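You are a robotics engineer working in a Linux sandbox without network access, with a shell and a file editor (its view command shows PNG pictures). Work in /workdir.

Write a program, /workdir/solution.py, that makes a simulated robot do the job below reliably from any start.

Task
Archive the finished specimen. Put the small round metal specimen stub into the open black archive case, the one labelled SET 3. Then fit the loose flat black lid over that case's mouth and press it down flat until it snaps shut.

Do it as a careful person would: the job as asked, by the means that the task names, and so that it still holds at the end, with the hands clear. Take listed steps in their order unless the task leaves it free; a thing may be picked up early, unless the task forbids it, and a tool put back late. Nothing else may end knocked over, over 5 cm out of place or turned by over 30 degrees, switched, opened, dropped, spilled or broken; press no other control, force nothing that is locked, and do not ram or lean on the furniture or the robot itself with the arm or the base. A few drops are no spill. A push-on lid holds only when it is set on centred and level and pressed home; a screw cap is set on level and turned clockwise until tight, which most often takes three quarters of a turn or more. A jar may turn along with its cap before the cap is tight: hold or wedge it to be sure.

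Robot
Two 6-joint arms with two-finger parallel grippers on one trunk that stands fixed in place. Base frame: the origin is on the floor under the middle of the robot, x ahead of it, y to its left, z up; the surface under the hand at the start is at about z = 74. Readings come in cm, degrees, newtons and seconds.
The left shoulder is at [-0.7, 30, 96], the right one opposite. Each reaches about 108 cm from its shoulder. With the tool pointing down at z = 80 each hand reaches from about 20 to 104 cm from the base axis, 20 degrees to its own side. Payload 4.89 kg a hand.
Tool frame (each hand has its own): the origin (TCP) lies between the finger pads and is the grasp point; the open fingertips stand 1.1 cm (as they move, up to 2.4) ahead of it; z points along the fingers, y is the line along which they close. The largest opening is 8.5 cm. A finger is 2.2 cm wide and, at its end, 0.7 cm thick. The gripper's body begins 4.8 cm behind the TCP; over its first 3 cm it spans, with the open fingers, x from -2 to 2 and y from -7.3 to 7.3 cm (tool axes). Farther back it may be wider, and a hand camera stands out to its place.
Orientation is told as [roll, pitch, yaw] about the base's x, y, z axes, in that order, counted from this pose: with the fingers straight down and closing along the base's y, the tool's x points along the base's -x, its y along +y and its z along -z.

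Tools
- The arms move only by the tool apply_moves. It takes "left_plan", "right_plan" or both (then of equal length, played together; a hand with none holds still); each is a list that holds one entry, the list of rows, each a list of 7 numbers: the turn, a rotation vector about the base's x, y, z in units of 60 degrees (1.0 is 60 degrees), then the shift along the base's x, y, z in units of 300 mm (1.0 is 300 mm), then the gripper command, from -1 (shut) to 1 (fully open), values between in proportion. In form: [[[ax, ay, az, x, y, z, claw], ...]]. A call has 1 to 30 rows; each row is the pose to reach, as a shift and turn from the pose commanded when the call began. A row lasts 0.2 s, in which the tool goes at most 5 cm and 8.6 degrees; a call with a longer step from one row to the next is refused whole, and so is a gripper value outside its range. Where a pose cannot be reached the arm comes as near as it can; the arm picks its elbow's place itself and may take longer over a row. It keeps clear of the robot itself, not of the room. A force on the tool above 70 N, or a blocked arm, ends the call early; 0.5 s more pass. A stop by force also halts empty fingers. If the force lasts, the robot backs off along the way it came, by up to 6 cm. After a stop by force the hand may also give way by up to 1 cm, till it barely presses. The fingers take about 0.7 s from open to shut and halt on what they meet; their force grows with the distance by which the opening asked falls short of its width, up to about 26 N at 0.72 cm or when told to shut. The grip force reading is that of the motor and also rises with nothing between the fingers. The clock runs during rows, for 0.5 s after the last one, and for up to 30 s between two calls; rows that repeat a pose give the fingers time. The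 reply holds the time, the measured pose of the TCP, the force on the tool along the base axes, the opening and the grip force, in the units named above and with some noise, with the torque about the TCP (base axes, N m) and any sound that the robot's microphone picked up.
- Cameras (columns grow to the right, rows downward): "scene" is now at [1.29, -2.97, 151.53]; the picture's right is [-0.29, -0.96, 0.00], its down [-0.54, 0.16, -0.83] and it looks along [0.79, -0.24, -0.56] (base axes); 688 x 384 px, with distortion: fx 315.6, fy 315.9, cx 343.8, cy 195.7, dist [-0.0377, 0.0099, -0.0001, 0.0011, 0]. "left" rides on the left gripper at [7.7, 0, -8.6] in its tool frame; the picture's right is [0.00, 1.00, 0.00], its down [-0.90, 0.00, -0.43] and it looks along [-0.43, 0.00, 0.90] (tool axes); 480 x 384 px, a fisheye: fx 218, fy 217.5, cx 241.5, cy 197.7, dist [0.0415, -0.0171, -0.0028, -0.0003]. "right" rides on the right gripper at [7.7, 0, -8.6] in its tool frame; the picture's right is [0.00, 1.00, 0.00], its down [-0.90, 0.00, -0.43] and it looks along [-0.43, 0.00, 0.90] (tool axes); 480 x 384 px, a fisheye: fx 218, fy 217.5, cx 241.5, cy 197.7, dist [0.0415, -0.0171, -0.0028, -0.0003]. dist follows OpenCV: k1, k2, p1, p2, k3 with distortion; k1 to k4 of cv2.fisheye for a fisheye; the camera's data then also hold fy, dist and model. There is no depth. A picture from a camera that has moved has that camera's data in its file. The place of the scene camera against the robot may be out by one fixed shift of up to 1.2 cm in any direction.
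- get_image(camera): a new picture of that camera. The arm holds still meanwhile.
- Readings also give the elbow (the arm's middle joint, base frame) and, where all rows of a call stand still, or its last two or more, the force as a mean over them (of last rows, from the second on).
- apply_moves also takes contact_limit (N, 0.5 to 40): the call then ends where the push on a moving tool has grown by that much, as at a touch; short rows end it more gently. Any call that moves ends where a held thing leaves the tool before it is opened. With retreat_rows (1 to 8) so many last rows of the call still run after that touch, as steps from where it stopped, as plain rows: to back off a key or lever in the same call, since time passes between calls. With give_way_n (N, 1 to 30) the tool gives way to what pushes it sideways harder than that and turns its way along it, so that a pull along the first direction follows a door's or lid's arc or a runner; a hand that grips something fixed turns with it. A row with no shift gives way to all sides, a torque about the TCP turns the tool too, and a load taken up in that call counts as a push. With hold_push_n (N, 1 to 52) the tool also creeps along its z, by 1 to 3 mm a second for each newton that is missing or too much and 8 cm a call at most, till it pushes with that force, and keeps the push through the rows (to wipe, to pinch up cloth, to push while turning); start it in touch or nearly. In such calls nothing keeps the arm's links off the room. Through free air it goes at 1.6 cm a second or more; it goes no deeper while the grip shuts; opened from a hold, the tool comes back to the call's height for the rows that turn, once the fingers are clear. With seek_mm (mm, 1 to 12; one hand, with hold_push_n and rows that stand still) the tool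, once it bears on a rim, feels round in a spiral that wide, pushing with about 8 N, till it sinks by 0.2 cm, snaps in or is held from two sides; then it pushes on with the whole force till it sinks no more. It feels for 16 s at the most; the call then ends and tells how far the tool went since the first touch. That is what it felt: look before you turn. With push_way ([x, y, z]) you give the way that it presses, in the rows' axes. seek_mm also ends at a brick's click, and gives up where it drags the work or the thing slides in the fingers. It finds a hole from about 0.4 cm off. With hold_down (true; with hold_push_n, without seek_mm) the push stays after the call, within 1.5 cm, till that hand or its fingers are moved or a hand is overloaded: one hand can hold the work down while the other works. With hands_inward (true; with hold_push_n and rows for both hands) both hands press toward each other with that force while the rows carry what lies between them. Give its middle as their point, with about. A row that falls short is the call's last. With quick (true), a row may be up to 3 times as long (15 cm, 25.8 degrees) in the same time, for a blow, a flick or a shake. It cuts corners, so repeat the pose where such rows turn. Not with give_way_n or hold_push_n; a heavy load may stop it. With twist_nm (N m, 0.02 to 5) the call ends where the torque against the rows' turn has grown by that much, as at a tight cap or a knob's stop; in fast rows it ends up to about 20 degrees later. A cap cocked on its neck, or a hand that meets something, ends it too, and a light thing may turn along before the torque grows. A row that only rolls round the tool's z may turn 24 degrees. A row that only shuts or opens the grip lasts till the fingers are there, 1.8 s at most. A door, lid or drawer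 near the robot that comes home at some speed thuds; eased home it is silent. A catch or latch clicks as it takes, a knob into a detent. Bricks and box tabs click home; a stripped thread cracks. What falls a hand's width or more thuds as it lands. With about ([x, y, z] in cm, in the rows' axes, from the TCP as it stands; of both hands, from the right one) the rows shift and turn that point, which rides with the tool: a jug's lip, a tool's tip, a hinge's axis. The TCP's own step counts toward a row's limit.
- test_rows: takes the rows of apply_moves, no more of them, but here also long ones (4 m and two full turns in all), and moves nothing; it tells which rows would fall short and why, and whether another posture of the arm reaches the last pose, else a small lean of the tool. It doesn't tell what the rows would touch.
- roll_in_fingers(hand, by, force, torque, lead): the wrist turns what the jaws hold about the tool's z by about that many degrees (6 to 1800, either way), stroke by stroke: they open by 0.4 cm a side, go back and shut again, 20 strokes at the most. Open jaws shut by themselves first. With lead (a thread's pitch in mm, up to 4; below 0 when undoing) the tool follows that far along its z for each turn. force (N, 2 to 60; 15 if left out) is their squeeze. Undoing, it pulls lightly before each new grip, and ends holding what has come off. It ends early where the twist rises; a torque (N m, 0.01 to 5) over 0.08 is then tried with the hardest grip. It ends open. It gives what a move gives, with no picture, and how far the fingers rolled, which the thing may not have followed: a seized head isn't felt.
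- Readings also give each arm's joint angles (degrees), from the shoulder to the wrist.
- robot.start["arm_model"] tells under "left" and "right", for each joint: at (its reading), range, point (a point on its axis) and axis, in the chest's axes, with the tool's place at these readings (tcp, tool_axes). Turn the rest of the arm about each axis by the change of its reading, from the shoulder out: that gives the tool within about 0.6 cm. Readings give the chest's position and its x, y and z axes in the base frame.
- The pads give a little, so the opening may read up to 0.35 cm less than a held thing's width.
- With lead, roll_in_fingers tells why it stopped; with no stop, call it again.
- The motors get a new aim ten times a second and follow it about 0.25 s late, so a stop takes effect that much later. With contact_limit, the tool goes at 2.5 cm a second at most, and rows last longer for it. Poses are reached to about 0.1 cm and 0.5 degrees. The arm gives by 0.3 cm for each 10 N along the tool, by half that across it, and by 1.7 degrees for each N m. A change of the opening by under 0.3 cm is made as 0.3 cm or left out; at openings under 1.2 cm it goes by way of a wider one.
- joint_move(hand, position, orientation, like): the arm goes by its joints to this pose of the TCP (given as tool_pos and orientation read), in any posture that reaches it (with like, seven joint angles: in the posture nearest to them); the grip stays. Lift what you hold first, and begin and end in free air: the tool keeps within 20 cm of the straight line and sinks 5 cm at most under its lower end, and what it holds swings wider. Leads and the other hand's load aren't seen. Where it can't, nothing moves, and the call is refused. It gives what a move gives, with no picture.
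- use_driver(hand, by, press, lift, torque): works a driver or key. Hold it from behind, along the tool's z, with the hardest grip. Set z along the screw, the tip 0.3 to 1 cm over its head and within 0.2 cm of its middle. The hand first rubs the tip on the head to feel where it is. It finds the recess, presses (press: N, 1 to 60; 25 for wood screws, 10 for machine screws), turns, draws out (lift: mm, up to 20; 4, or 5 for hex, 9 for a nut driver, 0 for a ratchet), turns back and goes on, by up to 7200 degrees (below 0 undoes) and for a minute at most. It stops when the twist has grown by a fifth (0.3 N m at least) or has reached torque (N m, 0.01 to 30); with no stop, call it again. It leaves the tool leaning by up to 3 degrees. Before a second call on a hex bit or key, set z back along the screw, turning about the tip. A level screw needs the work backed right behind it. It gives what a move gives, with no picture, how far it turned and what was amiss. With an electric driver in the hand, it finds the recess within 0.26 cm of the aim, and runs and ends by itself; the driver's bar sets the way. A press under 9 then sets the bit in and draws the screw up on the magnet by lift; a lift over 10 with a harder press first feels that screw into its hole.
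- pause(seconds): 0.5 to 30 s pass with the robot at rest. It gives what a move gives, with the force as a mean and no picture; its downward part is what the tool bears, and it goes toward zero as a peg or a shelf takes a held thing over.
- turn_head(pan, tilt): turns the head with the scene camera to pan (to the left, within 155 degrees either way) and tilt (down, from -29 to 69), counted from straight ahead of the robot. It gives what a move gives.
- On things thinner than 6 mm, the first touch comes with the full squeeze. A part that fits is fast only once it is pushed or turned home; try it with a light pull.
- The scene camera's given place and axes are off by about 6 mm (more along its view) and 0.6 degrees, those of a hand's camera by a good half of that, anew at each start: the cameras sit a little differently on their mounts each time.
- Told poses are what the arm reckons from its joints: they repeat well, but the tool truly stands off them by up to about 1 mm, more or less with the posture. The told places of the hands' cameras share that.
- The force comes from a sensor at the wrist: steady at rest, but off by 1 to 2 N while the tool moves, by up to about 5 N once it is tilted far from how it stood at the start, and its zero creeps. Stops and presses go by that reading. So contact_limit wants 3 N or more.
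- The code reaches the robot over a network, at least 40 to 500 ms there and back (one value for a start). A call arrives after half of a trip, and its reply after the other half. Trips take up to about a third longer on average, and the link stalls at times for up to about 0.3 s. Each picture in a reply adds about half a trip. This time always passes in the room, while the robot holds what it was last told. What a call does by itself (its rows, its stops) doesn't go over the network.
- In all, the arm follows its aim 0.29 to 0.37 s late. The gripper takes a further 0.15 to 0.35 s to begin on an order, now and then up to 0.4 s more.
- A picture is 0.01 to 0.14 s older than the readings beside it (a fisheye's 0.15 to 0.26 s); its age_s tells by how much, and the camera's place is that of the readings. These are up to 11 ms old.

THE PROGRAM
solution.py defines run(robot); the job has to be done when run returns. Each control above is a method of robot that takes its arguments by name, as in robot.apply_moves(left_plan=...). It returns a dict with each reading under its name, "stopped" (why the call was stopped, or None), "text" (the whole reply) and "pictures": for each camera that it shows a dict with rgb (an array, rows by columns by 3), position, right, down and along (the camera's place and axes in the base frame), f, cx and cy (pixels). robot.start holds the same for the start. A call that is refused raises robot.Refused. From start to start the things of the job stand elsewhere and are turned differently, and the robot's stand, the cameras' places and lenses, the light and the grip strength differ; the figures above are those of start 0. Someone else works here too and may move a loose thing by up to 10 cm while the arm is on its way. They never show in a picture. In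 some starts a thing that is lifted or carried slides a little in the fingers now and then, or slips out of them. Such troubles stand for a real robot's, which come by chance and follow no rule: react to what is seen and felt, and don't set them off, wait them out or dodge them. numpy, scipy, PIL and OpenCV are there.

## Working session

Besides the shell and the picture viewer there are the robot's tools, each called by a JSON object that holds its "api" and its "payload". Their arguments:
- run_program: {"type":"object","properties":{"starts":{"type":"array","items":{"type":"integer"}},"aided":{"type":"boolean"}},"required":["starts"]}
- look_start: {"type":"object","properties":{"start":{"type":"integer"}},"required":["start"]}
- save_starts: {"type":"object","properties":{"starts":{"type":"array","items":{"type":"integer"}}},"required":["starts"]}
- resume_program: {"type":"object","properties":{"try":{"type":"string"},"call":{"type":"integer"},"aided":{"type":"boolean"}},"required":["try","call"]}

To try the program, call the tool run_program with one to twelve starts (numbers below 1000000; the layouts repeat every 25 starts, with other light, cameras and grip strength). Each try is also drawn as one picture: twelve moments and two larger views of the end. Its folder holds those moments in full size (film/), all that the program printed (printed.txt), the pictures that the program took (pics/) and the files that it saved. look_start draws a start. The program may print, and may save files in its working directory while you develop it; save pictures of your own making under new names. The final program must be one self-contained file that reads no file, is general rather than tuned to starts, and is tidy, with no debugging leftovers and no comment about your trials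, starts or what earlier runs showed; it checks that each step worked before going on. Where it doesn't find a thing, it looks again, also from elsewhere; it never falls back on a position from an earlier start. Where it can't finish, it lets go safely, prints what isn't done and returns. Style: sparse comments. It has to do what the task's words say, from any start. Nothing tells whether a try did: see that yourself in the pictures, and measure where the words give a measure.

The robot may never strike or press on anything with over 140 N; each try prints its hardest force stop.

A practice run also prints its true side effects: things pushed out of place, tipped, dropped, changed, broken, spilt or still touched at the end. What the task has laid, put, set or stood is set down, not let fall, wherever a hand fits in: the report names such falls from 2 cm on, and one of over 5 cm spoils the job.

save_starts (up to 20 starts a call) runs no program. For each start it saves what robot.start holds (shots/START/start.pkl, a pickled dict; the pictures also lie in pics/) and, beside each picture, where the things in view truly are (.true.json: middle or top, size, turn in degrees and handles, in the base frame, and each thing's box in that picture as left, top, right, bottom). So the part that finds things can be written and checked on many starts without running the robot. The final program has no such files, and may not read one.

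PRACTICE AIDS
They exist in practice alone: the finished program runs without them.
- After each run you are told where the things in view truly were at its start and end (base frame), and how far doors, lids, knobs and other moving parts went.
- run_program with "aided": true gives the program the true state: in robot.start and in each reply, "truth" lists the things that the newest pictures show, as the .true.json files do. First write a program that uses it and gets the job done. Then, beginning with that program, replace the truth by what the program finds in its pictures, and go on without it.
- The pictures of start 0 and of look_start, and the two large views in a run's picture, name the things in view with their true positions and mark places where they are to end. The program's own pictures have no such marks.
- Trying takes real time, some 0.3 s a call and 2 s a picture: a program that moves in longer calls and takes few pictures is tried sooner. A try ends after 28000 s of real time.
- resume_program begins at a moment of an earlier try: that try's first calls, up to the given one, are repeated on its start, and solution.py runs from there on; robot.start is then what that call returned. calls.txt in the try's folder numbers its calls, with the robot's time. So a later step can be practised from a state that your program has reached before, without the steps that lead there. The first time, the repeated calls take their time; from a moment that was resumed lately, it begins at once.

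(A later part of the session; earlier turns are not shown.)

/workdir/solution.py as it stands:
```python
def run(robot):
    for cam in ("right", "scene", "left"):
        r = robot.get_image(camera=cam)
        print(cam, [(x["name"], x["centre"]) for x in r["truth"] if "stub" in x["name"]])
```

```bash
cd /workdir/dev && sh mk.sh && wc -l p1_vision.py p2_model.py p3_job.py spy.py ../solution.py && cat mk.sh spy.py && cat p1_vision.py
```

```text
   465 p1_vision.py
   134 p2_model.py
   761 p3_job.py
    28 spy.py
  1388 ../solution.py
  2776 total
cd /workdir/dev; cat p1_vision.py p2_model.py p3_job.py spy.py > ../solution.py; python3 -m py_compile ../solution.py


import pickle as _pickle, time as _time, traceback as _tb
np.set_printoptions(precision=2, suppress=True, linewidth=200)
_LOG = []
def log(*a):
    _LOG.append(' '.join(str(np.round(x, 2)) if isinstance(x, (float, np.floating, np.ndarray)) else str(x) for x in a))
class _Spy:
    def __init__(s, r): s._r = r; s.start = r.start; s.Refused = r.Refused; s.rec = [('start', {}, r.start)]; s.n = 0
    def __getattr__(s, name):
        def f(**kw):
            g = getattr(s._r, name)(**kw); s.n += 1
            s.rec.append((name, kw, g))
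            if name == 'get_image': _LOG.append(f'   #{s.n} image {kw["camera"]}')
            else:
                h = 'left' if 'left_plan' in kw else 'right'
                _LOG.append(f'   #{s.n} t{g["time_s"]} {name if name != "apply_moves" else ""} {h[0]} {g[h+"_tool_pos"]} {g[h+"_orientation"]} w{g[h+"_width"]} g{g[h+"_gripper_force"]} F{g[h+"_contact_force"]} {[k for k in kw if "plan" not in k] or ""} {(g["stopped"] or "")[:110]} {g.get("heard") or ""}')
            return g
        return f
_run = run
def run(robot):
    s = _Spy(robot)
    try:
        _run(s)
    except Exception:
        _LOG.append(_tb.format_exc()); raise
    finally:
        open('log.txt', 'w').write('\n'.join(_LOG) + '\n'); _pickle.dump(s.rec, open('rec.pkl', 'wb'))
"""Put the specimen stub into the open archive case, then fit its lid and snap it shut.

Lengths are in cm and angles in degrees, in the base frame. A "spot" is (x, y, yaw) and
a "pose" is (x, y, z, roll, pitch, yaw), as the robot reads it out.
"""
import cv2
import numpy as np
from scipy.ndimage import gaussian_filter1d, map_coordinates
from scipy.optimize import least_squares
from scipy.spatial.transform import Rotation

TABLE = 74.0
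LENGTH, WIDTH, HEIGHT, WALL = 17.0, 7.2, 18.4, 0.3
RIM = TABLE + HEIGHT
LID_THICK, LID_BEVEL, STAND_HEIGHT = 0.6, 0.17, 3.5
STUB_RADIUS, STUB_HEIGHT = 1.25, 1.8
LID_LEVELS = (TABLE + STAND_HEIGHT + LID_THICK, TABLE + LID_THICK)
BENCH_DEPTH, BENCH_SPAN = 45.0, 110.0
LEVEL_LEEWAY, LOOSE_LEEWAY = (1, 1, 0, 0, 0, 5), (1, 1, 0.5, 0, 0, 5)

OPEN = 8.5
UP = np.array([0.0, 0.0, 1.0])
FINGERS_DOWN = np.diag([-1.0, 1.0, -1.0])


def turn(vector):
    return Rotation.from_rotvec(vector, degrees=True).as_matrix()


def wrap(angle, period=360.0):
    return (angle + period / 2) % period - period / 2


def place(spots, points):
    """Points given in the frame of a spot or pose (or of many), in the base frame."""
    spots, points = np.asarray(spots, float), np.asarray(points, float)
    if spots.shape[-1] == 6:
        return spots[..., None, :3] + points @ np.swapaxes(attitude(spots), -1, -2)
    spots = spots[..., None, :]
    c, s = np.cos(np.radians(spots[..., 2])), np.sin(np.radians(spots[..., 2]))
    x = spots[..., 0] + c * points[:, 0] - s * points[:, 1]
    y = spots[..., 1] + s * points[:, 0] + c * points[:, 1]
    return np.stack([x, y, np.broadcast_to(points[:, 2], x.shape)], -1)


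def at(spot, x, y, z):
    return place(spot, [[x, y, z]])[0]


def local(spot, points):
    return (np.asarray(points) - [spot[0], spot[1], 0.0]) @ turn(UP * spot[2])


def lattice(*axes):
    return np.stack(np.meshgrid(*axes, indexing="ij"), -1).reshape(-1, len(axes))


def around(middle, reach, step):
    return middle + np.arange(-reach, reach + step / 2, step)


def circle(radius, z):
    angles = np.radians(np.arange(0, 360, 10))
    return np.column_stack([radius * np.cos(angles), radius * np.sin(angles), np.full(len(angles), z)])


def tip_reach(width):
    """How far the fingertips stand ahead of the TCP at this opening."""
    return float(np.interp(width, [2.4, 3.5, 5.0, 6.5, 7.2, OPEN], [2.42, 2.35, 2.16, 1.81, 1.62, 1.14]))


def corner_drop(lean):
    """How far a leaning fingertip's lower corner lies below its middle."""
    return 1.1 * abs(np.sin(np.radians(lean)))


def pose_at(point, yaw=0.0, pitch=0.0, roll=0.0):
    return np.array([*point, roll, pitch, yaw], float)


def spot_of(pose):
    return pose[[0, 1, 5]]


def attitude(pose):
    return Rotation.from_euler("xyz", np.asarray(pose)[..., 3:], degrees=True).as_matrix()


def compose(pose, inner):
    """A pose that is given in the frame of another, in the base frame."""
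    angles = Rotation.from_matrix(attitude(pose) @ attitude(inner)).as_euler("xyz", degrees=True)
    return np.concatenate([pose[..., :3] + (attitude(pose) @ inner[..., :3, None])[..., 0], angles], -1)


def inverse(pose):
    angles = Rotation.from_matrix(attitude(pose).T).as_euler("xyz", degrees=True)
    return np.concatenate([-pose[:3] @ attitude(pose), angles])


def tool_axes(pose):
    return attitude(pose) @ FINGERS_DOWN


def shifted(pose, shift):
    return np.concatenate([pose[..., :3] + shift, pose[..., 3:]], -1)


def backed(pose, distance):
    return shifted(pose, -distance * tool_axes(pose)[..., 2])


def same_place(one, other, tolerance):
    return np.linalg.norm(one[:2] - other[:2]) < tolerance and abs(wrap(one[5] - other[5], 180)) < 5 * tolerance


class View:
    """A picture with its camera. Places outside it or behind the hand read as NaN."""

    def __init__(self, picture, tool=None, width=OPEN):
        self.lens, self.tool, self.width = picture, tool, width
        self.grey = picture["rgb"].astype(np.float32).mean(2)
        self.bright = np.percentile(self.grey, 75)
        self.held_lid = None
        self.correct(np.zeros(6))

    def correct(self, error):
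        """Apply a mounting error: a shift and a turn, both in the camera's own axes."""
        axes = np.column_stack([self.lens[key] for key in ("right", "down", "along")])
        self.eye = self.lens["position"] + axes @ error[:3]
        self.axes = axes @ turn(error[3:])

    def pixels(self, points):
        x, y, z = np.moveaxis((points - self.eye) @ self.axes, -1, 0)
        lens, k = self.lens, self.lens["dist"]
        r = np.hypot(x, y) + 1e-9
        angle = np.arctan2(r, z)
        if lens["model"] == "fisheye":
            scale = angle * np.polyval([k[3], k[2], k[1], k[0], 1], angle ** 2) / r
        else:
            r2 = np.tan(np.minimum(angle, 1.1)) ** 2
            scale = np.polyval([k[4], k[1], k[0], 1], r2) * np.sqrt(r2) / r
        return lens["f"] * x * scale + lens["cx"], lens["fy"] * y * scale + lens["cy"], angle

    def through(self, points, z):
        """Where the lines of sight to these points cross the level z."""
        return self.eye + (points - self.eye) * (z - self.eye[2]) / (points[..., 2:] - self.eye[2])

    def hidden(self, points):
        if self.tool is None:
            return False
        axes = tool_axes(self.tool)
        eye = (self.eye - self.tool[:3]) @ axes
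        dx, dy, dz = np.moveaxis((points - self.eye) @ axes, -1, 0)
        half, tip = self.width / 2, tip_reach(self.width)
        hidden = -dx > 1.35 * dz
        for x in (-1.4, 0.0, 1.4):
            t = (x - eye[0]) / np.minimum(dx, -1e-6)
            y, z = np.abs(eye[1] + t * dy), eye[2] + t * dz
            hidden |= (z < tip + 0.6) & (y > half - 0.5) & (y < half + 1.7)
            hidden |= (z < tip - 2.2) & (y > half - 0.5 + 0.9 * np.minimum(z - tip + 3.0, 0)) & (y < 9.0)
        if self.held_lid is not None:
            eye, rays = (self.eye - self.held_lid[:3]) @ attitude(self.held_lid), (points - self.eye) @ attitude(self.held_lid)
            x, y, _ = np.moveaxis(eye - rays * eye[2] / np.minimum(rays[..., 2:], -1e-6), -1, 0)
            hidden |= (np.abs(x) < LENGTH / 2 + 1.5) & (np.abs(y) < WIDTH / 2 + 0.5)
        return hidden

    def sample(self, points, image=None):
        u, v, angle = self.pixels(points)
        values = map_coordinates(self.grey if image is None else image, [v, u], order=1, cval=np.nan)
        return np.where((angle > 1.04) | self.hidden(points), np.nan, values)

    def shade(self):
        """Logarithmic brightness, so that differences do not depend on the exposure."""
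        return np.log(cv2.GaussianBlur(self.grey, (0, 0), 0.7) + 0.06 * self.bright)


def contrast(views, pairs, spots, scale=0.4, floor=-1.0):
    """For each spot, how well the first point of every pair looks lighter than the second."""
    pairs, total = np.asarray(pairs, float), np.zeros(len(spots))
    for view in views:
        shade = view.shade()
        for i in range(0, len(spots), 2000):
            light, dark = (view.sample(place(spots[i:i + 2000], pairs[:, k]), shade) for k in (0, 1))
            total[i:i + 2000] += np.nan_to_num(np.tanh((light - dark) / scale)).clip(floor).mean(1)
    return total / len(views)


def best_spot(views, pairs, spots, scale=0.4, floor=-1.0):
    scores = contrast(views, pairs, spots, scale, floor)
    return spots[scores.argmax()], scores.max()


def peak_spot(views, pairs, spots, scale):
    """The middle of the best-scoring spots, which is finer than their spacing."""
    scores = contrast(views, pairs, spots, scale)
    weights = np.maximum(scores - 0.9 * scores.max(), 1e-9)
    return weights @ spots / weights.sum(), scores.max()


def outline(inset, z, spacing=2.0):
    """Points round a case-sized rectangle, moved inward by inset, and the outward normals there."""
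    a, b = LENGTH / 2, WIDTH / 2
    long, short = (np.linspace(1 - h, h - 1, int(round(2 * h / spacing))) for h in (a, b))
    rows = [(x, s * (b - inset), z, 0, s, 0) for s in (-1, 1) for x in long]
    rows += [(s * (a - inset), y, z, s, 0, 0) for s in (-1, 1) for y in short]
    return np.hsplit(np.array(rows, float), 2)


def bench_pairs(gap):
    """Light and dark points either side of the bench's edges and of the two shut cases."""
    top = RIM + LID_THICK
    pairs = [((gap, y, TABLE), (0, y, TABLE - gap)) for y in np.arange(3, 75, 6)]
    pairs += [((BENCH_DEPTH - gap, y, TABLE), (BENCH_DEPTH + gap, y, TABLE)) for y in np.arange(45, 90, 5)]
    pairs += [((x, gap, TABLE), (x, -gap, TABLE)) for x in np.arange(2, 44, 4)]
    pairs += [((x, 29.6 + gap, top), (x, 29.6 - gap, top)) for x in np.arange(24, 40, 3)]
    pairs += [((22.5, 14.2 - gap, z), (22.5, 14.2 + gap, z)) for z in (76, 79, 82)]
    pairs += [((22.5, 29.6 + gap, z), (22.5, 29.6 - gap, z)) for z in (76, 79, 82, 85, 92)]
    for y in (16.0, 17.8, 19.6, 24.2, 26.0, 27.8):
        pairs += [((39.5 + gap, y, top), (39.5 - gap, y, top)), ((22.5, y, 89.3), (22.5, y, 86.2)),
                  ((22.5, y, 89.3), (22.5, y, 92.0))]
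    return pairs


def find_bench(views, near=None):
    """The spot of the bench's front right corner and how clearly it is seen."""
    if near is None:
        near, _ = best_spot(views, bench_pairs(1.3), lattice(around(50, 24, 1.5), around(-30, 30, 1.5), around(0, 9, 3)))
    for _ in range(3):
        fine = lattice(around(near[0], 2.4, 0.3), around(near[1], 2.4, 0.3), around(near[2], 2.5, 0.5))
        near, score = peak_spot(views, bench_pairs(0.6), fine, 0.6)
    return near, score


def border_pairs(z, inside, outside):
    inner, normal = outline(inside, z)
    return np.stack([inner + normal * (inside + outside), inner], 1)


def bench_spots(bench, xs, ys, yaws):
    grid = lattice(xs, ys, yaws)
    return np.column_stack([place(bench, grid)[:, :2], grid[:, 2] + bench[2]])


def off_shut_cases(bench, spots):
    x, y, _ = local(bench, spots).T
    return spots[(x < 19) | (y < 11.5) | (y > 43)]


def sharpen(views, pairs, spot, reach=1.5, floor=-1.0):
    spots = lattice(around(spot[0], reach, 0.25), around(spot[1], reach, 0.25), around(spot[2], 9, 1.5))
    return best_spot(views, pairs, spots, floor=floor)[0]


def find_case(views, bench):
    """The spot of a case-sized mouth that is nearly black, and darker than what lies round it."""
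    spots = off_shut_cases(bench, bench_spots(bench, np.arange(0, BENCH_DEPTH), np.arange(-2, 32), np.arange(-90, 90, 7.5)))
    inside = place(spots, lattice([-6, -2, 2, 6], [-1.5, 1.5], [RIM]))
    scores = contrast(views, border_pairs(RIM, WALL + 0.7, 0.7), spots, 0.6)
    for view in views:
        darker = np.log(0.26 * view.bright) - view.sample(inside, view.shade())
        scores += 0.5 * np.nan_to_num(np.tanh(darker / 0.4)).mean(1) / len(views)
    return spots[scores.argmax()]


def mouth_shows(view, case):
    """The share of the case's mouth, as far as it is in view, that looks black."""
    shades = view.sample(place(case, lattice(np.arange(-7.5, 8), [-2.5, -1, 1, 2.5], [0])))
    return (shades < 0.26 * view.bright).sum() / max(np.isfinite(shades).sum(), 1)


def stub_shows_inside(view, case):
    """Whether a stub-sized light disc or ring stands out from the grain on the case's black floor."""
    middles = place(case, lattice(around(0, 7, 0.15), around(0, 2.1, 0.15), [2 - HEIGHT]))
    x, y, _ = local(spot_of(case), view.through(middles, RIM)).T
    middles = middles[(np.abs(x) < LENGTH / 2 - 1.5) & (np.abs(y) < WIDTH / 2 - 1.5)]
    grey = cv2.GaussianBlur(view.grey, (0, 0), 0.6)
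    rim, floor = (view.sample(middles[:, None] + circle(radius, 0), grey).mean(1) for radius in (1.15, 1.6))
    steps = (rim - floor)[np.isfinite(rim - floor)]
    return len(steps) > 300 and steps.max() - np.median(steps) > 7.1 * np.median(np.abs(steps - np.median(steps)))


def trace(view, face, open_top):
    """Rays, in the camera's axes, to the edge of a lid's top face or the inner edge of a case's rim."""
    points, normals = outline(WALL * open_top, 0, 1.3)
    if not open_top:
        # Where the camera sees the lid's side, the outline is that side's lower edge.
        facing = (((view.eye - face[:3]) @ attitude(face) - points) * normals).sum(1) > 0
        points[:, 2] = np.where(facing, LID_BEVEL - LID_THICK, -LID_BEVEL)
    offsets, along = around(0, 0.64, 0.04), np.linspace(-0.55, 0.55, 9)
    strips = (points[:, None, None] + normals[:, None, None] * offsets[:, None, None]
              + np.cross(UP, normals)[:, None, None] * along[:, None])
    profiles = view.sample(face[:3] + strips @ attitude(face).T).mean(2)
    seen = np.isfinite(profiles).all(1)
    points, normals, profiles = points[seen], normals[seen], profiles[seen]
    if open_top and seen.any():
        # Capping at the rim's own brightness hides the stronger outer edge.
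        profiles = np.minimum(profiles, np.median(profiles[:, np.searchsorted(offsets, WALL / 2)]))
    if not open_top:
        # Over the black mouth the lid is the lighter side of its edge.
        profiles = profiles * np.where(profiles.min(1) < 0.55 * profiles[:, :4].mean(1), -1, 1)[:, None]
    slope = gaussian_filter1d(profiles, 1.3, axis=1, order=1, mode="nearest")
    peaks = slope.max(1, keepdims=True)
    weights = np.maximum(slope - 0.6 * peaks, 1e-9) * (np.abs(offsets - offsets[slope.argmax(1), None]) < 0.17)
    found = points + normals * (weights @ offsets / weights.sum(1))[:, None]
    rays = (face[:3] + found @ attitude(face).T - view.eye) @ view.axes
    clear = peaks[:, 0] > (0.006 if open_top else 0.025) * view.bright
    return rays[clear], points[clear], normals[clear], seen.sum() if open_top else clear.sum()


def edge_errors(view, face, rays, points, normals):
    eye, rays = (view.eye - face[:3]) @ attitude(face), rays @ view.axes.T @ attitude(face)
    return ((eye - rays * (eye[2] - points[:, 2:]) / rays[:, 2:] - points) * normals).sum(1)


def fit_face(views, face, open_top, leeway=LEVEL_LEEWAY, apparent=None):
    """Fit a rim or lid top to its edges. Gives its pose, or None, and the camera's mounting error.

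    That error is fitted only if the face's apparent pose in each view is given.
    """
    guess, leeway = face, np.maximum(leeway, 1e-4)
    scale = np.concatenate([leeway, [0.3] * 3 + [0.35] * 3 if apparent else []])
    unknown, faces = np.zeros(len(scale)), apparent or [face] * len(views)

    def errors(unknown):
        values = unknown * scale
        for view in views if apparent else []:
            view.correct(values[6:])
        return [edge_errors(view, compose(guess, values[:6]), *edges[:3]) for view, edges in zip(views, traces)]

    for spread in (0.2, 0.06, 0.06, 0.06):
        traces = [trace(view, face, open_top) for view, face in zip(views, faces)]
        unknown = least_squares(lambda u: np.concatenate(errors(u) + [0.02 * u]), unknown, loss="cauchy", f_scale=spread).x
        faces = [compose(guess, unknown[:6] * leeway)] * len(views)
    good = np.abs(np.concatenate(errors(unknown))) < 0.13
    sides = np.abs(np.concatenate([edges[2] for edges in traces])[good]).sum(0)
    sound = good.sum() >= 0.6 * sum(edges[3] for edges in traces) and sides[0] >= 3 and sides[1] >= (8 if open_top else 5)
    return (faces[0] if sound else None), (unknown * scale)[6:]


def rim_near(view, spot):
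    spot = sharpen([view], border_pairs(RIM, WALL + 0.2, -WALL / 2), spot)
    return pose_at((*spot[:2], RIM), spot[2])


def measure_case(view, bench, expected, leeway=LEVEL_LEEWAY):
    """The pose of the open case's rim, where it is expected or else anywhere on the bench, or None."""
    for search in (lambda: spot_of(expected), lambda: find_case([view], bench)):
        case, _ = fit_face([view], rim_near(view, search()), True, leeway)
        if case is not None:
            return pose_at((*case[:2], RIM), case[5])
    return None


def calibration(views, case):
    """The case's pose, or None, and the camera's mounting error that make all these views of the rim agree."""
    return fit_face(views, case, True, apparent=[rim_near(view, spot_of(case)) for view in views])


def fit_lid(views, near, reach):
    """The pose of a level lid's top face within reach of this one, or None."""
    pairs = border_pairs(near[2], 0.25, 0.25)
    spot = sharpen(views, np.concatenate([pairs, pairs[:, ::-1]]), spot_of(near), reach, 0.0)
    return fit_face(views, pose_at((*spot[:2], near[2]), spot[2]), False)[0]


def find_lid(views, bench, case):
    """The pose of a lid-sized dark top on the stand or the bench, or None."""
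    spots = off_shut_cases(bench, bench_spots(bench, np.arange(0, BENCH_DEPTH), np.arange(0, 40), np.arange(-90, 90, 7.5)))
    spots = spots[(np.abs(local(spot_of(case), spots)[:, :2]) > [LENGTH / 2 + 3, WIDTH / 2 + 3]).any(1)]
    found = [(*best_spot(views, border_pairs(z, 0.8, 0.8), spots, 0.6, 0.0), z) for z in LID_LEVELS]
    spot, score, z = max(found, key=lambda item: item[1])
    log("find lid", spot, z, score)
    if score < 0.52:
        return None
    spot = sharpen(views, border_pairs(z, 0.25, 0.25), spot, floor=0.0)
    return pose_at((*spot[:2], z), spot[2])


def box_distance(points, box):
    spot, low, high, margin = box
    points = local(spot, points)
    return np.linalg.norm(np.maximum(np.maximum(np.subtract(low, points), points - high), 0), axis=-1) - margin


def screened(eye, points, box):
    """Whether the box, a little enlarged, stands between the eye and each point."""
    spot, low, high, margin = box
    eye = local(spot, eye)
    rays = local(spot, points) - eye + 1e-9
    enter, leave = (np.subtract(low, margin + 0.2) - eye) / rays, (np.add(high, margin + 0.2) - eye) / rays
    first, last = np.minimum(enter, leave).max(-1), np.maximum(enter, leave).min(-1)
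    return (first < last) & (first < 1) & (last > 0)


def mounting_error(picture, tool, width):
    """The shift of a hand's camera that puts the pads where they are seen; zero if they do not show well."""
    half, tip = width / 2, tip_reach(width) - 0.2
    edge = [(x, tip) for x in (-0.6, 0, 0.6)] + [(-1.12, z) for z in tip - np.arange(0.5, 3.4, 0.7)]
    pairs = [((x, half - 0.15, z), (x, half + 0.15, z)) for x, z in edge]
    pairs += [((1.18, y, tip + 0.1), (0.78, y, tip - 0.1)) for y in half + np.linspace(0.1, 0.6, 4)]
    pairs = np.concatenate([pairs, np.multiply(pairs, [1, -1, 1])]) @ FINGERS_DOWN
    view = View(picture)
    shifts = lattice(around(0, 0.9, 0.06), around(0, 0.9, 0.06), around(0, 0.9, 0.3)) @ view.axes.T
    seen, score = peak_spot([view], pairs, tool + np.pad(shifts, ((0, 0), (0, 3))), 0.6)
    return np.pad((tool - seen)[:3] @ view.axes, (0, 3)) * (score > 0.7)


def upright_stub(view, near):
    """The middle of the stub near this point, from the black disc on its top; None if that does not show."""
    pairs = np.stack([circle(radius, near[2] + 0.78) for radius in (1.4, 1.0)], 1)
    spot, score = peak_spot([view], pairs, lattice(around(near[0], 3, 0.1), around(near[1], 3, 0.1), [0]), 0.4)
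    return np.array([*spot[:2], near[2]]) if score > 0.65 else None


def structure(dx, dy):
    """How much the brightness varies, in the direction where it varies least, round each cell."""
    seen = np.isfinite(dx + dy)
    disc = cv2.getStructuringElement(cv2.MORPH_ELLIPSE, (31, 31)).astype(float)
    count = cv2.filter2D(seen.astype(float), -1, disc) + 1
    x, y, xx, yy, xy = (cv2.filter2D(np.where(seen, term, 0), -1, disc) / count for term in (dx, dy, dx * dx, dy * dy, dx * dy))
    xx, yy, xy = xx - x * x, yy - y * y, xy - x * y
    return np.sqrt(np.maximum((xx + yy) / 2 - np.hypot((xx - yy) / 2, xy), 0)) * seen


def outline_scores(plan, room):
    """How well a closed, stub-sized outline of any shade shows round each millimetre cell of a plan view."""
    dx, dy = np.gradient(cv2.GaussianBlur(plan, (5, 5), 1.3).astype(float), 0.1)
    # Squaring the gradient makes light-to-dark and dark-to-light edges count alike.
    edges = np.nan_to_num((dx + 1j * dy) ** 2) / (np.nan_to_num(dx ** 2 + dy ** 2) + 0.01)
    layers = [layer.astype(np.float32) for layer in (edges.real, edges.imag, 0.12 * np.isnan(dx + dy))]
    cells, scores = np.add.outer(around(0, 2, 0.1), 1j * around(0, 2, 0.1)), 0.0
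    # On end the stub looks round, on its side nearly square.
    for corners, heading in ((0, 0), (0.11, 0), (0.11, 30), (0.11, 60)):
        gap = np.abs(cells) - STUB_RADIUS - corners * (1 + np.cos(4 * (np.angle(cells) - np.radians(heading))))
        normals, sectors = np.arctan2(*np.gradient(gap)[::-1]), []
        for way in np.exp(1j * np.radians(np.arange(0, 360, 60))):
            weights = np.exp(-(gap / 0.3) ** 2 - (1.5 * np.angle(cells / way)) ** 2)
            kernels = weights / weights.sum() * [np.cos(2 * normals), np.sin(2 * normals), np.ones_like(gap)]
            sectors.append(sum(cv2.filter2D(layer, -1, kernel) for layer, kernel in zip(layers, kernels)))
        scores = np.maximum(scores, np.mean(sectors, 0) - 0.6 * np.std(sectors, 0))
    # Soft shadows beside things can close an outline too, but have little structure.
    return scores * np.interp(structure(dx, dy) * np.interp(room, [1, 5], [1, 3]), [0.1, 0.32], [0, 1])


def stub_candidates(view, surface, screens, near, reach):
    """Rows of (x, y, z, score) for what may be the stub on top of the surface box, within reach of a point."""
    spot, low, high, _ = surface
    low, high = np.add(low, [0.4, 0.4, 0]), np.subtract(high, [0.4, 0.4, 0])
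    middle = low if near is None else local(spot, near)
    xs, ys = (np.arange(max(low[k], middle[k] - reach) - 2, min(high[k], middle[k] + reach) + 2, 0.1) for k in (0, 1))
    if min(len(xs), len(ys)) < 42:
        return []
    points = place(spot, lattice(xs, ys, [high[2] + 1.3])).reshape(len(xs), len(ys), 3)
    plan = view.sample(points, np.log(view.grey + 0.06 * view.bright))
    plan[box_distance(view.through(points, high[2]), (spot, low, high, 0)) > 0.01] = np.nan
    for box in screens:
        plan[screened(view.eye, points, box)] = np.nan
    scores = outline_scores(plan, np.min([box_distance(points + 2 * UP, box) for box in screens], 0))
    peaks = (scores == cv2.dilate(scores, np.ones((25, 25)))) & (scores > 0.1)
    found = []
    for i, j in np.argwhere(peaks[20:-20, 20:-20]) + 20:
        patch = np.s_[i - 9:i + 10, j - 9:j + 10]
        weights = np.maximum(scores[patch] - 0.4 * scores[i, j], 0)
        found.append((*np.tensordot(weights / weights.sum(), points[patch], 2)[:2], high[2] + STUB_HEIGHT / 2, scores[i, j]))
    return found
```

```bash
cd /workdir/dev && cat p2_model.py
```

```text
# Fixtures, measured from the bench's front right corner: (low corner, high corner, margin).
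FIXTURES = {
    "binder": ((12.5, 33.0, TABLE), (37.5, 40.0, TABLE + 29), 0),
    "shut cases": ((22.5, 14.2, TABLE), (39.5, 29.6, RIM + LID_THICK), 0),
    "stand": ((5.5, 19.0, TABLE), (14.5, 25.0, TABLE + STAND_HEIGHT), 0),
    "duct": ((44.0, -50, 87), (60, 200, 98.5), 0),
    "wall": ((48.5, -200, 0), (60, 200, 250), 0),
    "coater": ((-14, -50, 60), (36, -12.5, 92), 0),
    "chamber": ((18.8, -27.5, 92), (18.8, -27.5, 114), 11.3),
    "chamber handle": ((4.5, -32, 113), (23, -23, 120), 0),
    "post": ((21, -18, 92), (25.5, -14, 110.3), 0),
    "cable foot": ((27.8, -14, 93), (29, -9, 102), 0.5),
    "cable": ((27.2, -14, 102), (29, -6.1, 112), 0.5),
    "cable arch": ((28.3, -25, 112), (29, -9, 117), 0.5),
}

SIDE = {"left": 1.0, "right": -1.0}
HAND_CAMERA = np.array([7.7, 0.0, -8.6])
SHOULDER = np.array([6.0, 42.0, 96.0])
UPPER_ARM, FOREARM, WRIST_ACROSS, WRIST_AHEAD, WRIST_BACK = 42.5, 39.2, 12.7, 10.0, 24.2
WRIST_TWIST = 168.0


def hand_spheres(width):
    """The gripper, its camera and the last link as rows of (x, y, z, radius) in the tool frame."""
    half, tip = width / 2, tip_reach(width)
    side = [(x, half + 0.35, tip - 0.4, 0.4) for x in (-0.7, 0.7)]
    side += [(x, half + 0.7, tip - z, 0.7) for x in (-0.45, 0.45) for z in (1.4, 2.6)]
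    side += [(0, half + 1.0, tip - 4.2, 1.4), (0, 2.0, -6.5, 2.1), (-4.3, 1.1, -9.8, 1.5), (-4.3, 1.1, -11.5, 1.5)]
    side += list(np.linspace((0, half + 2.2, tip - 5.2, 1.5), (0, 5.0 + 0.2 * half, -6.3 - 0.6 * half, 1.6), 4))
    rows = side + [(x, -y, z, r) for x, y, z, r in side]
    rows += [(8.4, 0, -10.1, 2.4), (5.5, 0, -11.5, 1.6)] + [(0, 0, z, 4.0) for z in (-11.5, -14, -16.5, -19, -23, -26)]
    return np.array(rows)


def arm_spheres(hand, poses, carried):
    """Centres and radii of spheres that cover the arm at each pose, and whether it reaches them."""
    axes, tcp = tool_axes(poses), poses[:, :3]
    shoulder = SHOULDER * [1, SIDE[hand], 1]
    last = tcp - WRIST_BACK * axes[:, :, 2]
    dx, dy = (last - shoulder)[:, :2].T
    heading = np.arctan2(dy, dx) + SIDE[hand] * np.arcsin(np.minimum(13.3 / np.hypot(dx, dy), 1))
    ahead = np.column_stack([np.cos(heading), np.sin(heading), 0 * heading])
    left = np.cross(UP, ahead)
    link = np.cross(axes[:, :, 2], left)
    link /= np.linalg.norm(link, axis=1, keepdims=True)
    middle = last - WRIST_AHEAD * link
    first = middle + WRIST_ACROSS * SIDE[hand] * left
    out, rise = ((first - shoulder) * ahead).sum(1), first[:, 2] - shoulder[2]
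    span = np.hypot(out, rise)
    lift = np.arctan2(rise, out) + np.arccos(np.minimum((UPPER_ARM ** 2 + span ** 2 - FOREARM ** 2) / (2 * UPPER_ARM * span), 1))
    elbow = shoulder + UPPER_ARM * (np.cos(lift)[:, None] * ahead + np.sin(lift)[:, None] * UP)
    covers = ((last, middle, (0.4, 0.8)), (middle, first, (-0.15, 0.15, 0.5, 0.85, 1.16)), (first, elbow, np.arange(0.1, 0.8, 0.1)))
    links = [a + t * (b - a) for a, b, steps in covers for t in steps]
    bulge = [middle + t * (first - middle) + 4.4 * (np.cos(a) * ahead + np.sin(a) * UP)
             for t in (0.75, 1.0, 1.2) for a in np.radians([-90, -60, -30, 0, 30])]
    centres = np.concatenate([tcp[:, None] + carried[:, :3] @ axes.transpose(0, 2, 1), np.stack(links + bulge, 1)], 1)
    twist = np.degrees(np.arccos(np.clip(-(link * axes[:, :, 0]).sum(1), -1, 1)))
    reachable = (span < UPPER_ARM + FOREARM - 0.8) & (twist < WRIST_TWIST)
    return centres, np.concatenate([carried[:, 3], [4.1] * len(links), [3.2] * len(bulge)]), reachable


def clearance(hand, poses, carried, boxes):
    """The least gap between the arm and the boxes at each pose; negative where it is out of reach."""
    centres, radii, reachable = arm_spheres(hand, np.atleast_2d(poses), carried)
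    gaps = np.min([(box_distance(centres, box) - radii).min(1) for box in boxes], 0)
    headroom = (centres[..., 2] - radii - TABLE)[:, radii > 1.45].min(1)
    return np.where(reachable, np.minimum(gaps, headroom), -5.0)


def slab(spot, low, high):
    return spot, (-LENGTH / 2, -WIDTH / 2, low), (LENGTH / 2, WIDTH / 2, high), 0


def walls(spot):
    a, b = LENGTH / 2, WIDTH / 2
    corners = [((-a, y, TABLE), (a, y + WALL, RIM)) for y in (-b, b - WALL)]
    corners += [((x, -b, TABLE), (x + WALL, b, RIM)) for x in (-a, a - WALL)]
    return [(spot, low, high, 0) for low, high in corners]


def between(start, end, count):
    return start + np.linspace(0, 1, count + 1)[1:, None] * (end - start)


def stride(start, end):
    return np.linalg.norm(end[:3] - start[:3]) + 0.15 * np.abs(end[3:] - start[3:]).sum()


def eased(start, end):
    count = int(1.6 * max(np.linalg.norm(end[:3] - start[:3]) / 4.4, np.abs(end[3:] - start[3:]).sum() / 7.5)) + 2
    return start + (1 - np.cos(between(0, np.pi, count))) / 2 * (end - start)


def fall_risk(poses, bench):
    """A cost for carrying something high up or near the bench's edges."""
    x, y, z = local(bench, poses[:, :3]).T
    return (0.08 * (z - TABLE) + 0.3 * np.maximum(8 - np.minimum(x, y), 0)).sum()


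def detours(start, goal, bench):
    """Lists of corner poses between start and goal: none, over the top, or round the side."""
    level = max(start[2], goal[2])
    ways = [[]]
    for z in [level] + [z for z in (82, 90, 99, 104, 110, 116, 122) if z > level]:
        up, down = shifted(start, UP * (z - start[2])), shifted(goal, UP * (z - goal[2]))
        ways += [[up, down], [up, np.concatenate([down[:3], up[3:]]), down]]
    ways += [[np.concatenate([point, [level], goal[3:]])] for point in between(start[:2], goal[:2], 5)[:-1]]
    for point in place(bench, lattice([3, 5, 8, 14, 20, 26, 32, 38], np.arange(4, 72, 6), [level])):
        ways += [[np.concatenate([point, angles])] for angles in (start[3:], goal[3:])]
    return ways


def route(hand, start, goal, carried, boxes, bench, loaded):
    """Corner poses of a short way to the goal that keeps clear of the boxes, or None."""
    need = min(1.0, clearance(hand, np.array([start, goal]), carried, boxes).min() - 0.2)
    best, lowest = None, np.inf
    for leave, enter in ((0, 0), (0, 9), (9, 0), (9, 9)):
        first, last = backed(start, leave), backed(goal, enter)
        ways = [[first, *way, last, goal] for way in detours(first, last, bench)]
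        paths = [np.concatenate([between(a, b, int(stride(a, b)) + 1) for a, b in zip([start] + way, way)]) for way in ways]
        costs = [len(path) + 2 * len(way) + loaded * fall_risk(path, bench) for way, path in zip(ways, paths)]
        for i in np.argsort(costs):
            if costs[i] >= lowest:
                break
            gaps = clearance(hand, paths[i], carried, boxes)
            cost = costs[i] + (np.maximum(2.5 - gaps, 0) ** 2).sum()
            if gaps.min() > need and cost < lowest:
                best, lowest = ways[i], cost
        if best is not None:
            return [corner for corner, before in zip(best, [start] + best) if stride(before, corner) > 0.4]
    return None
```

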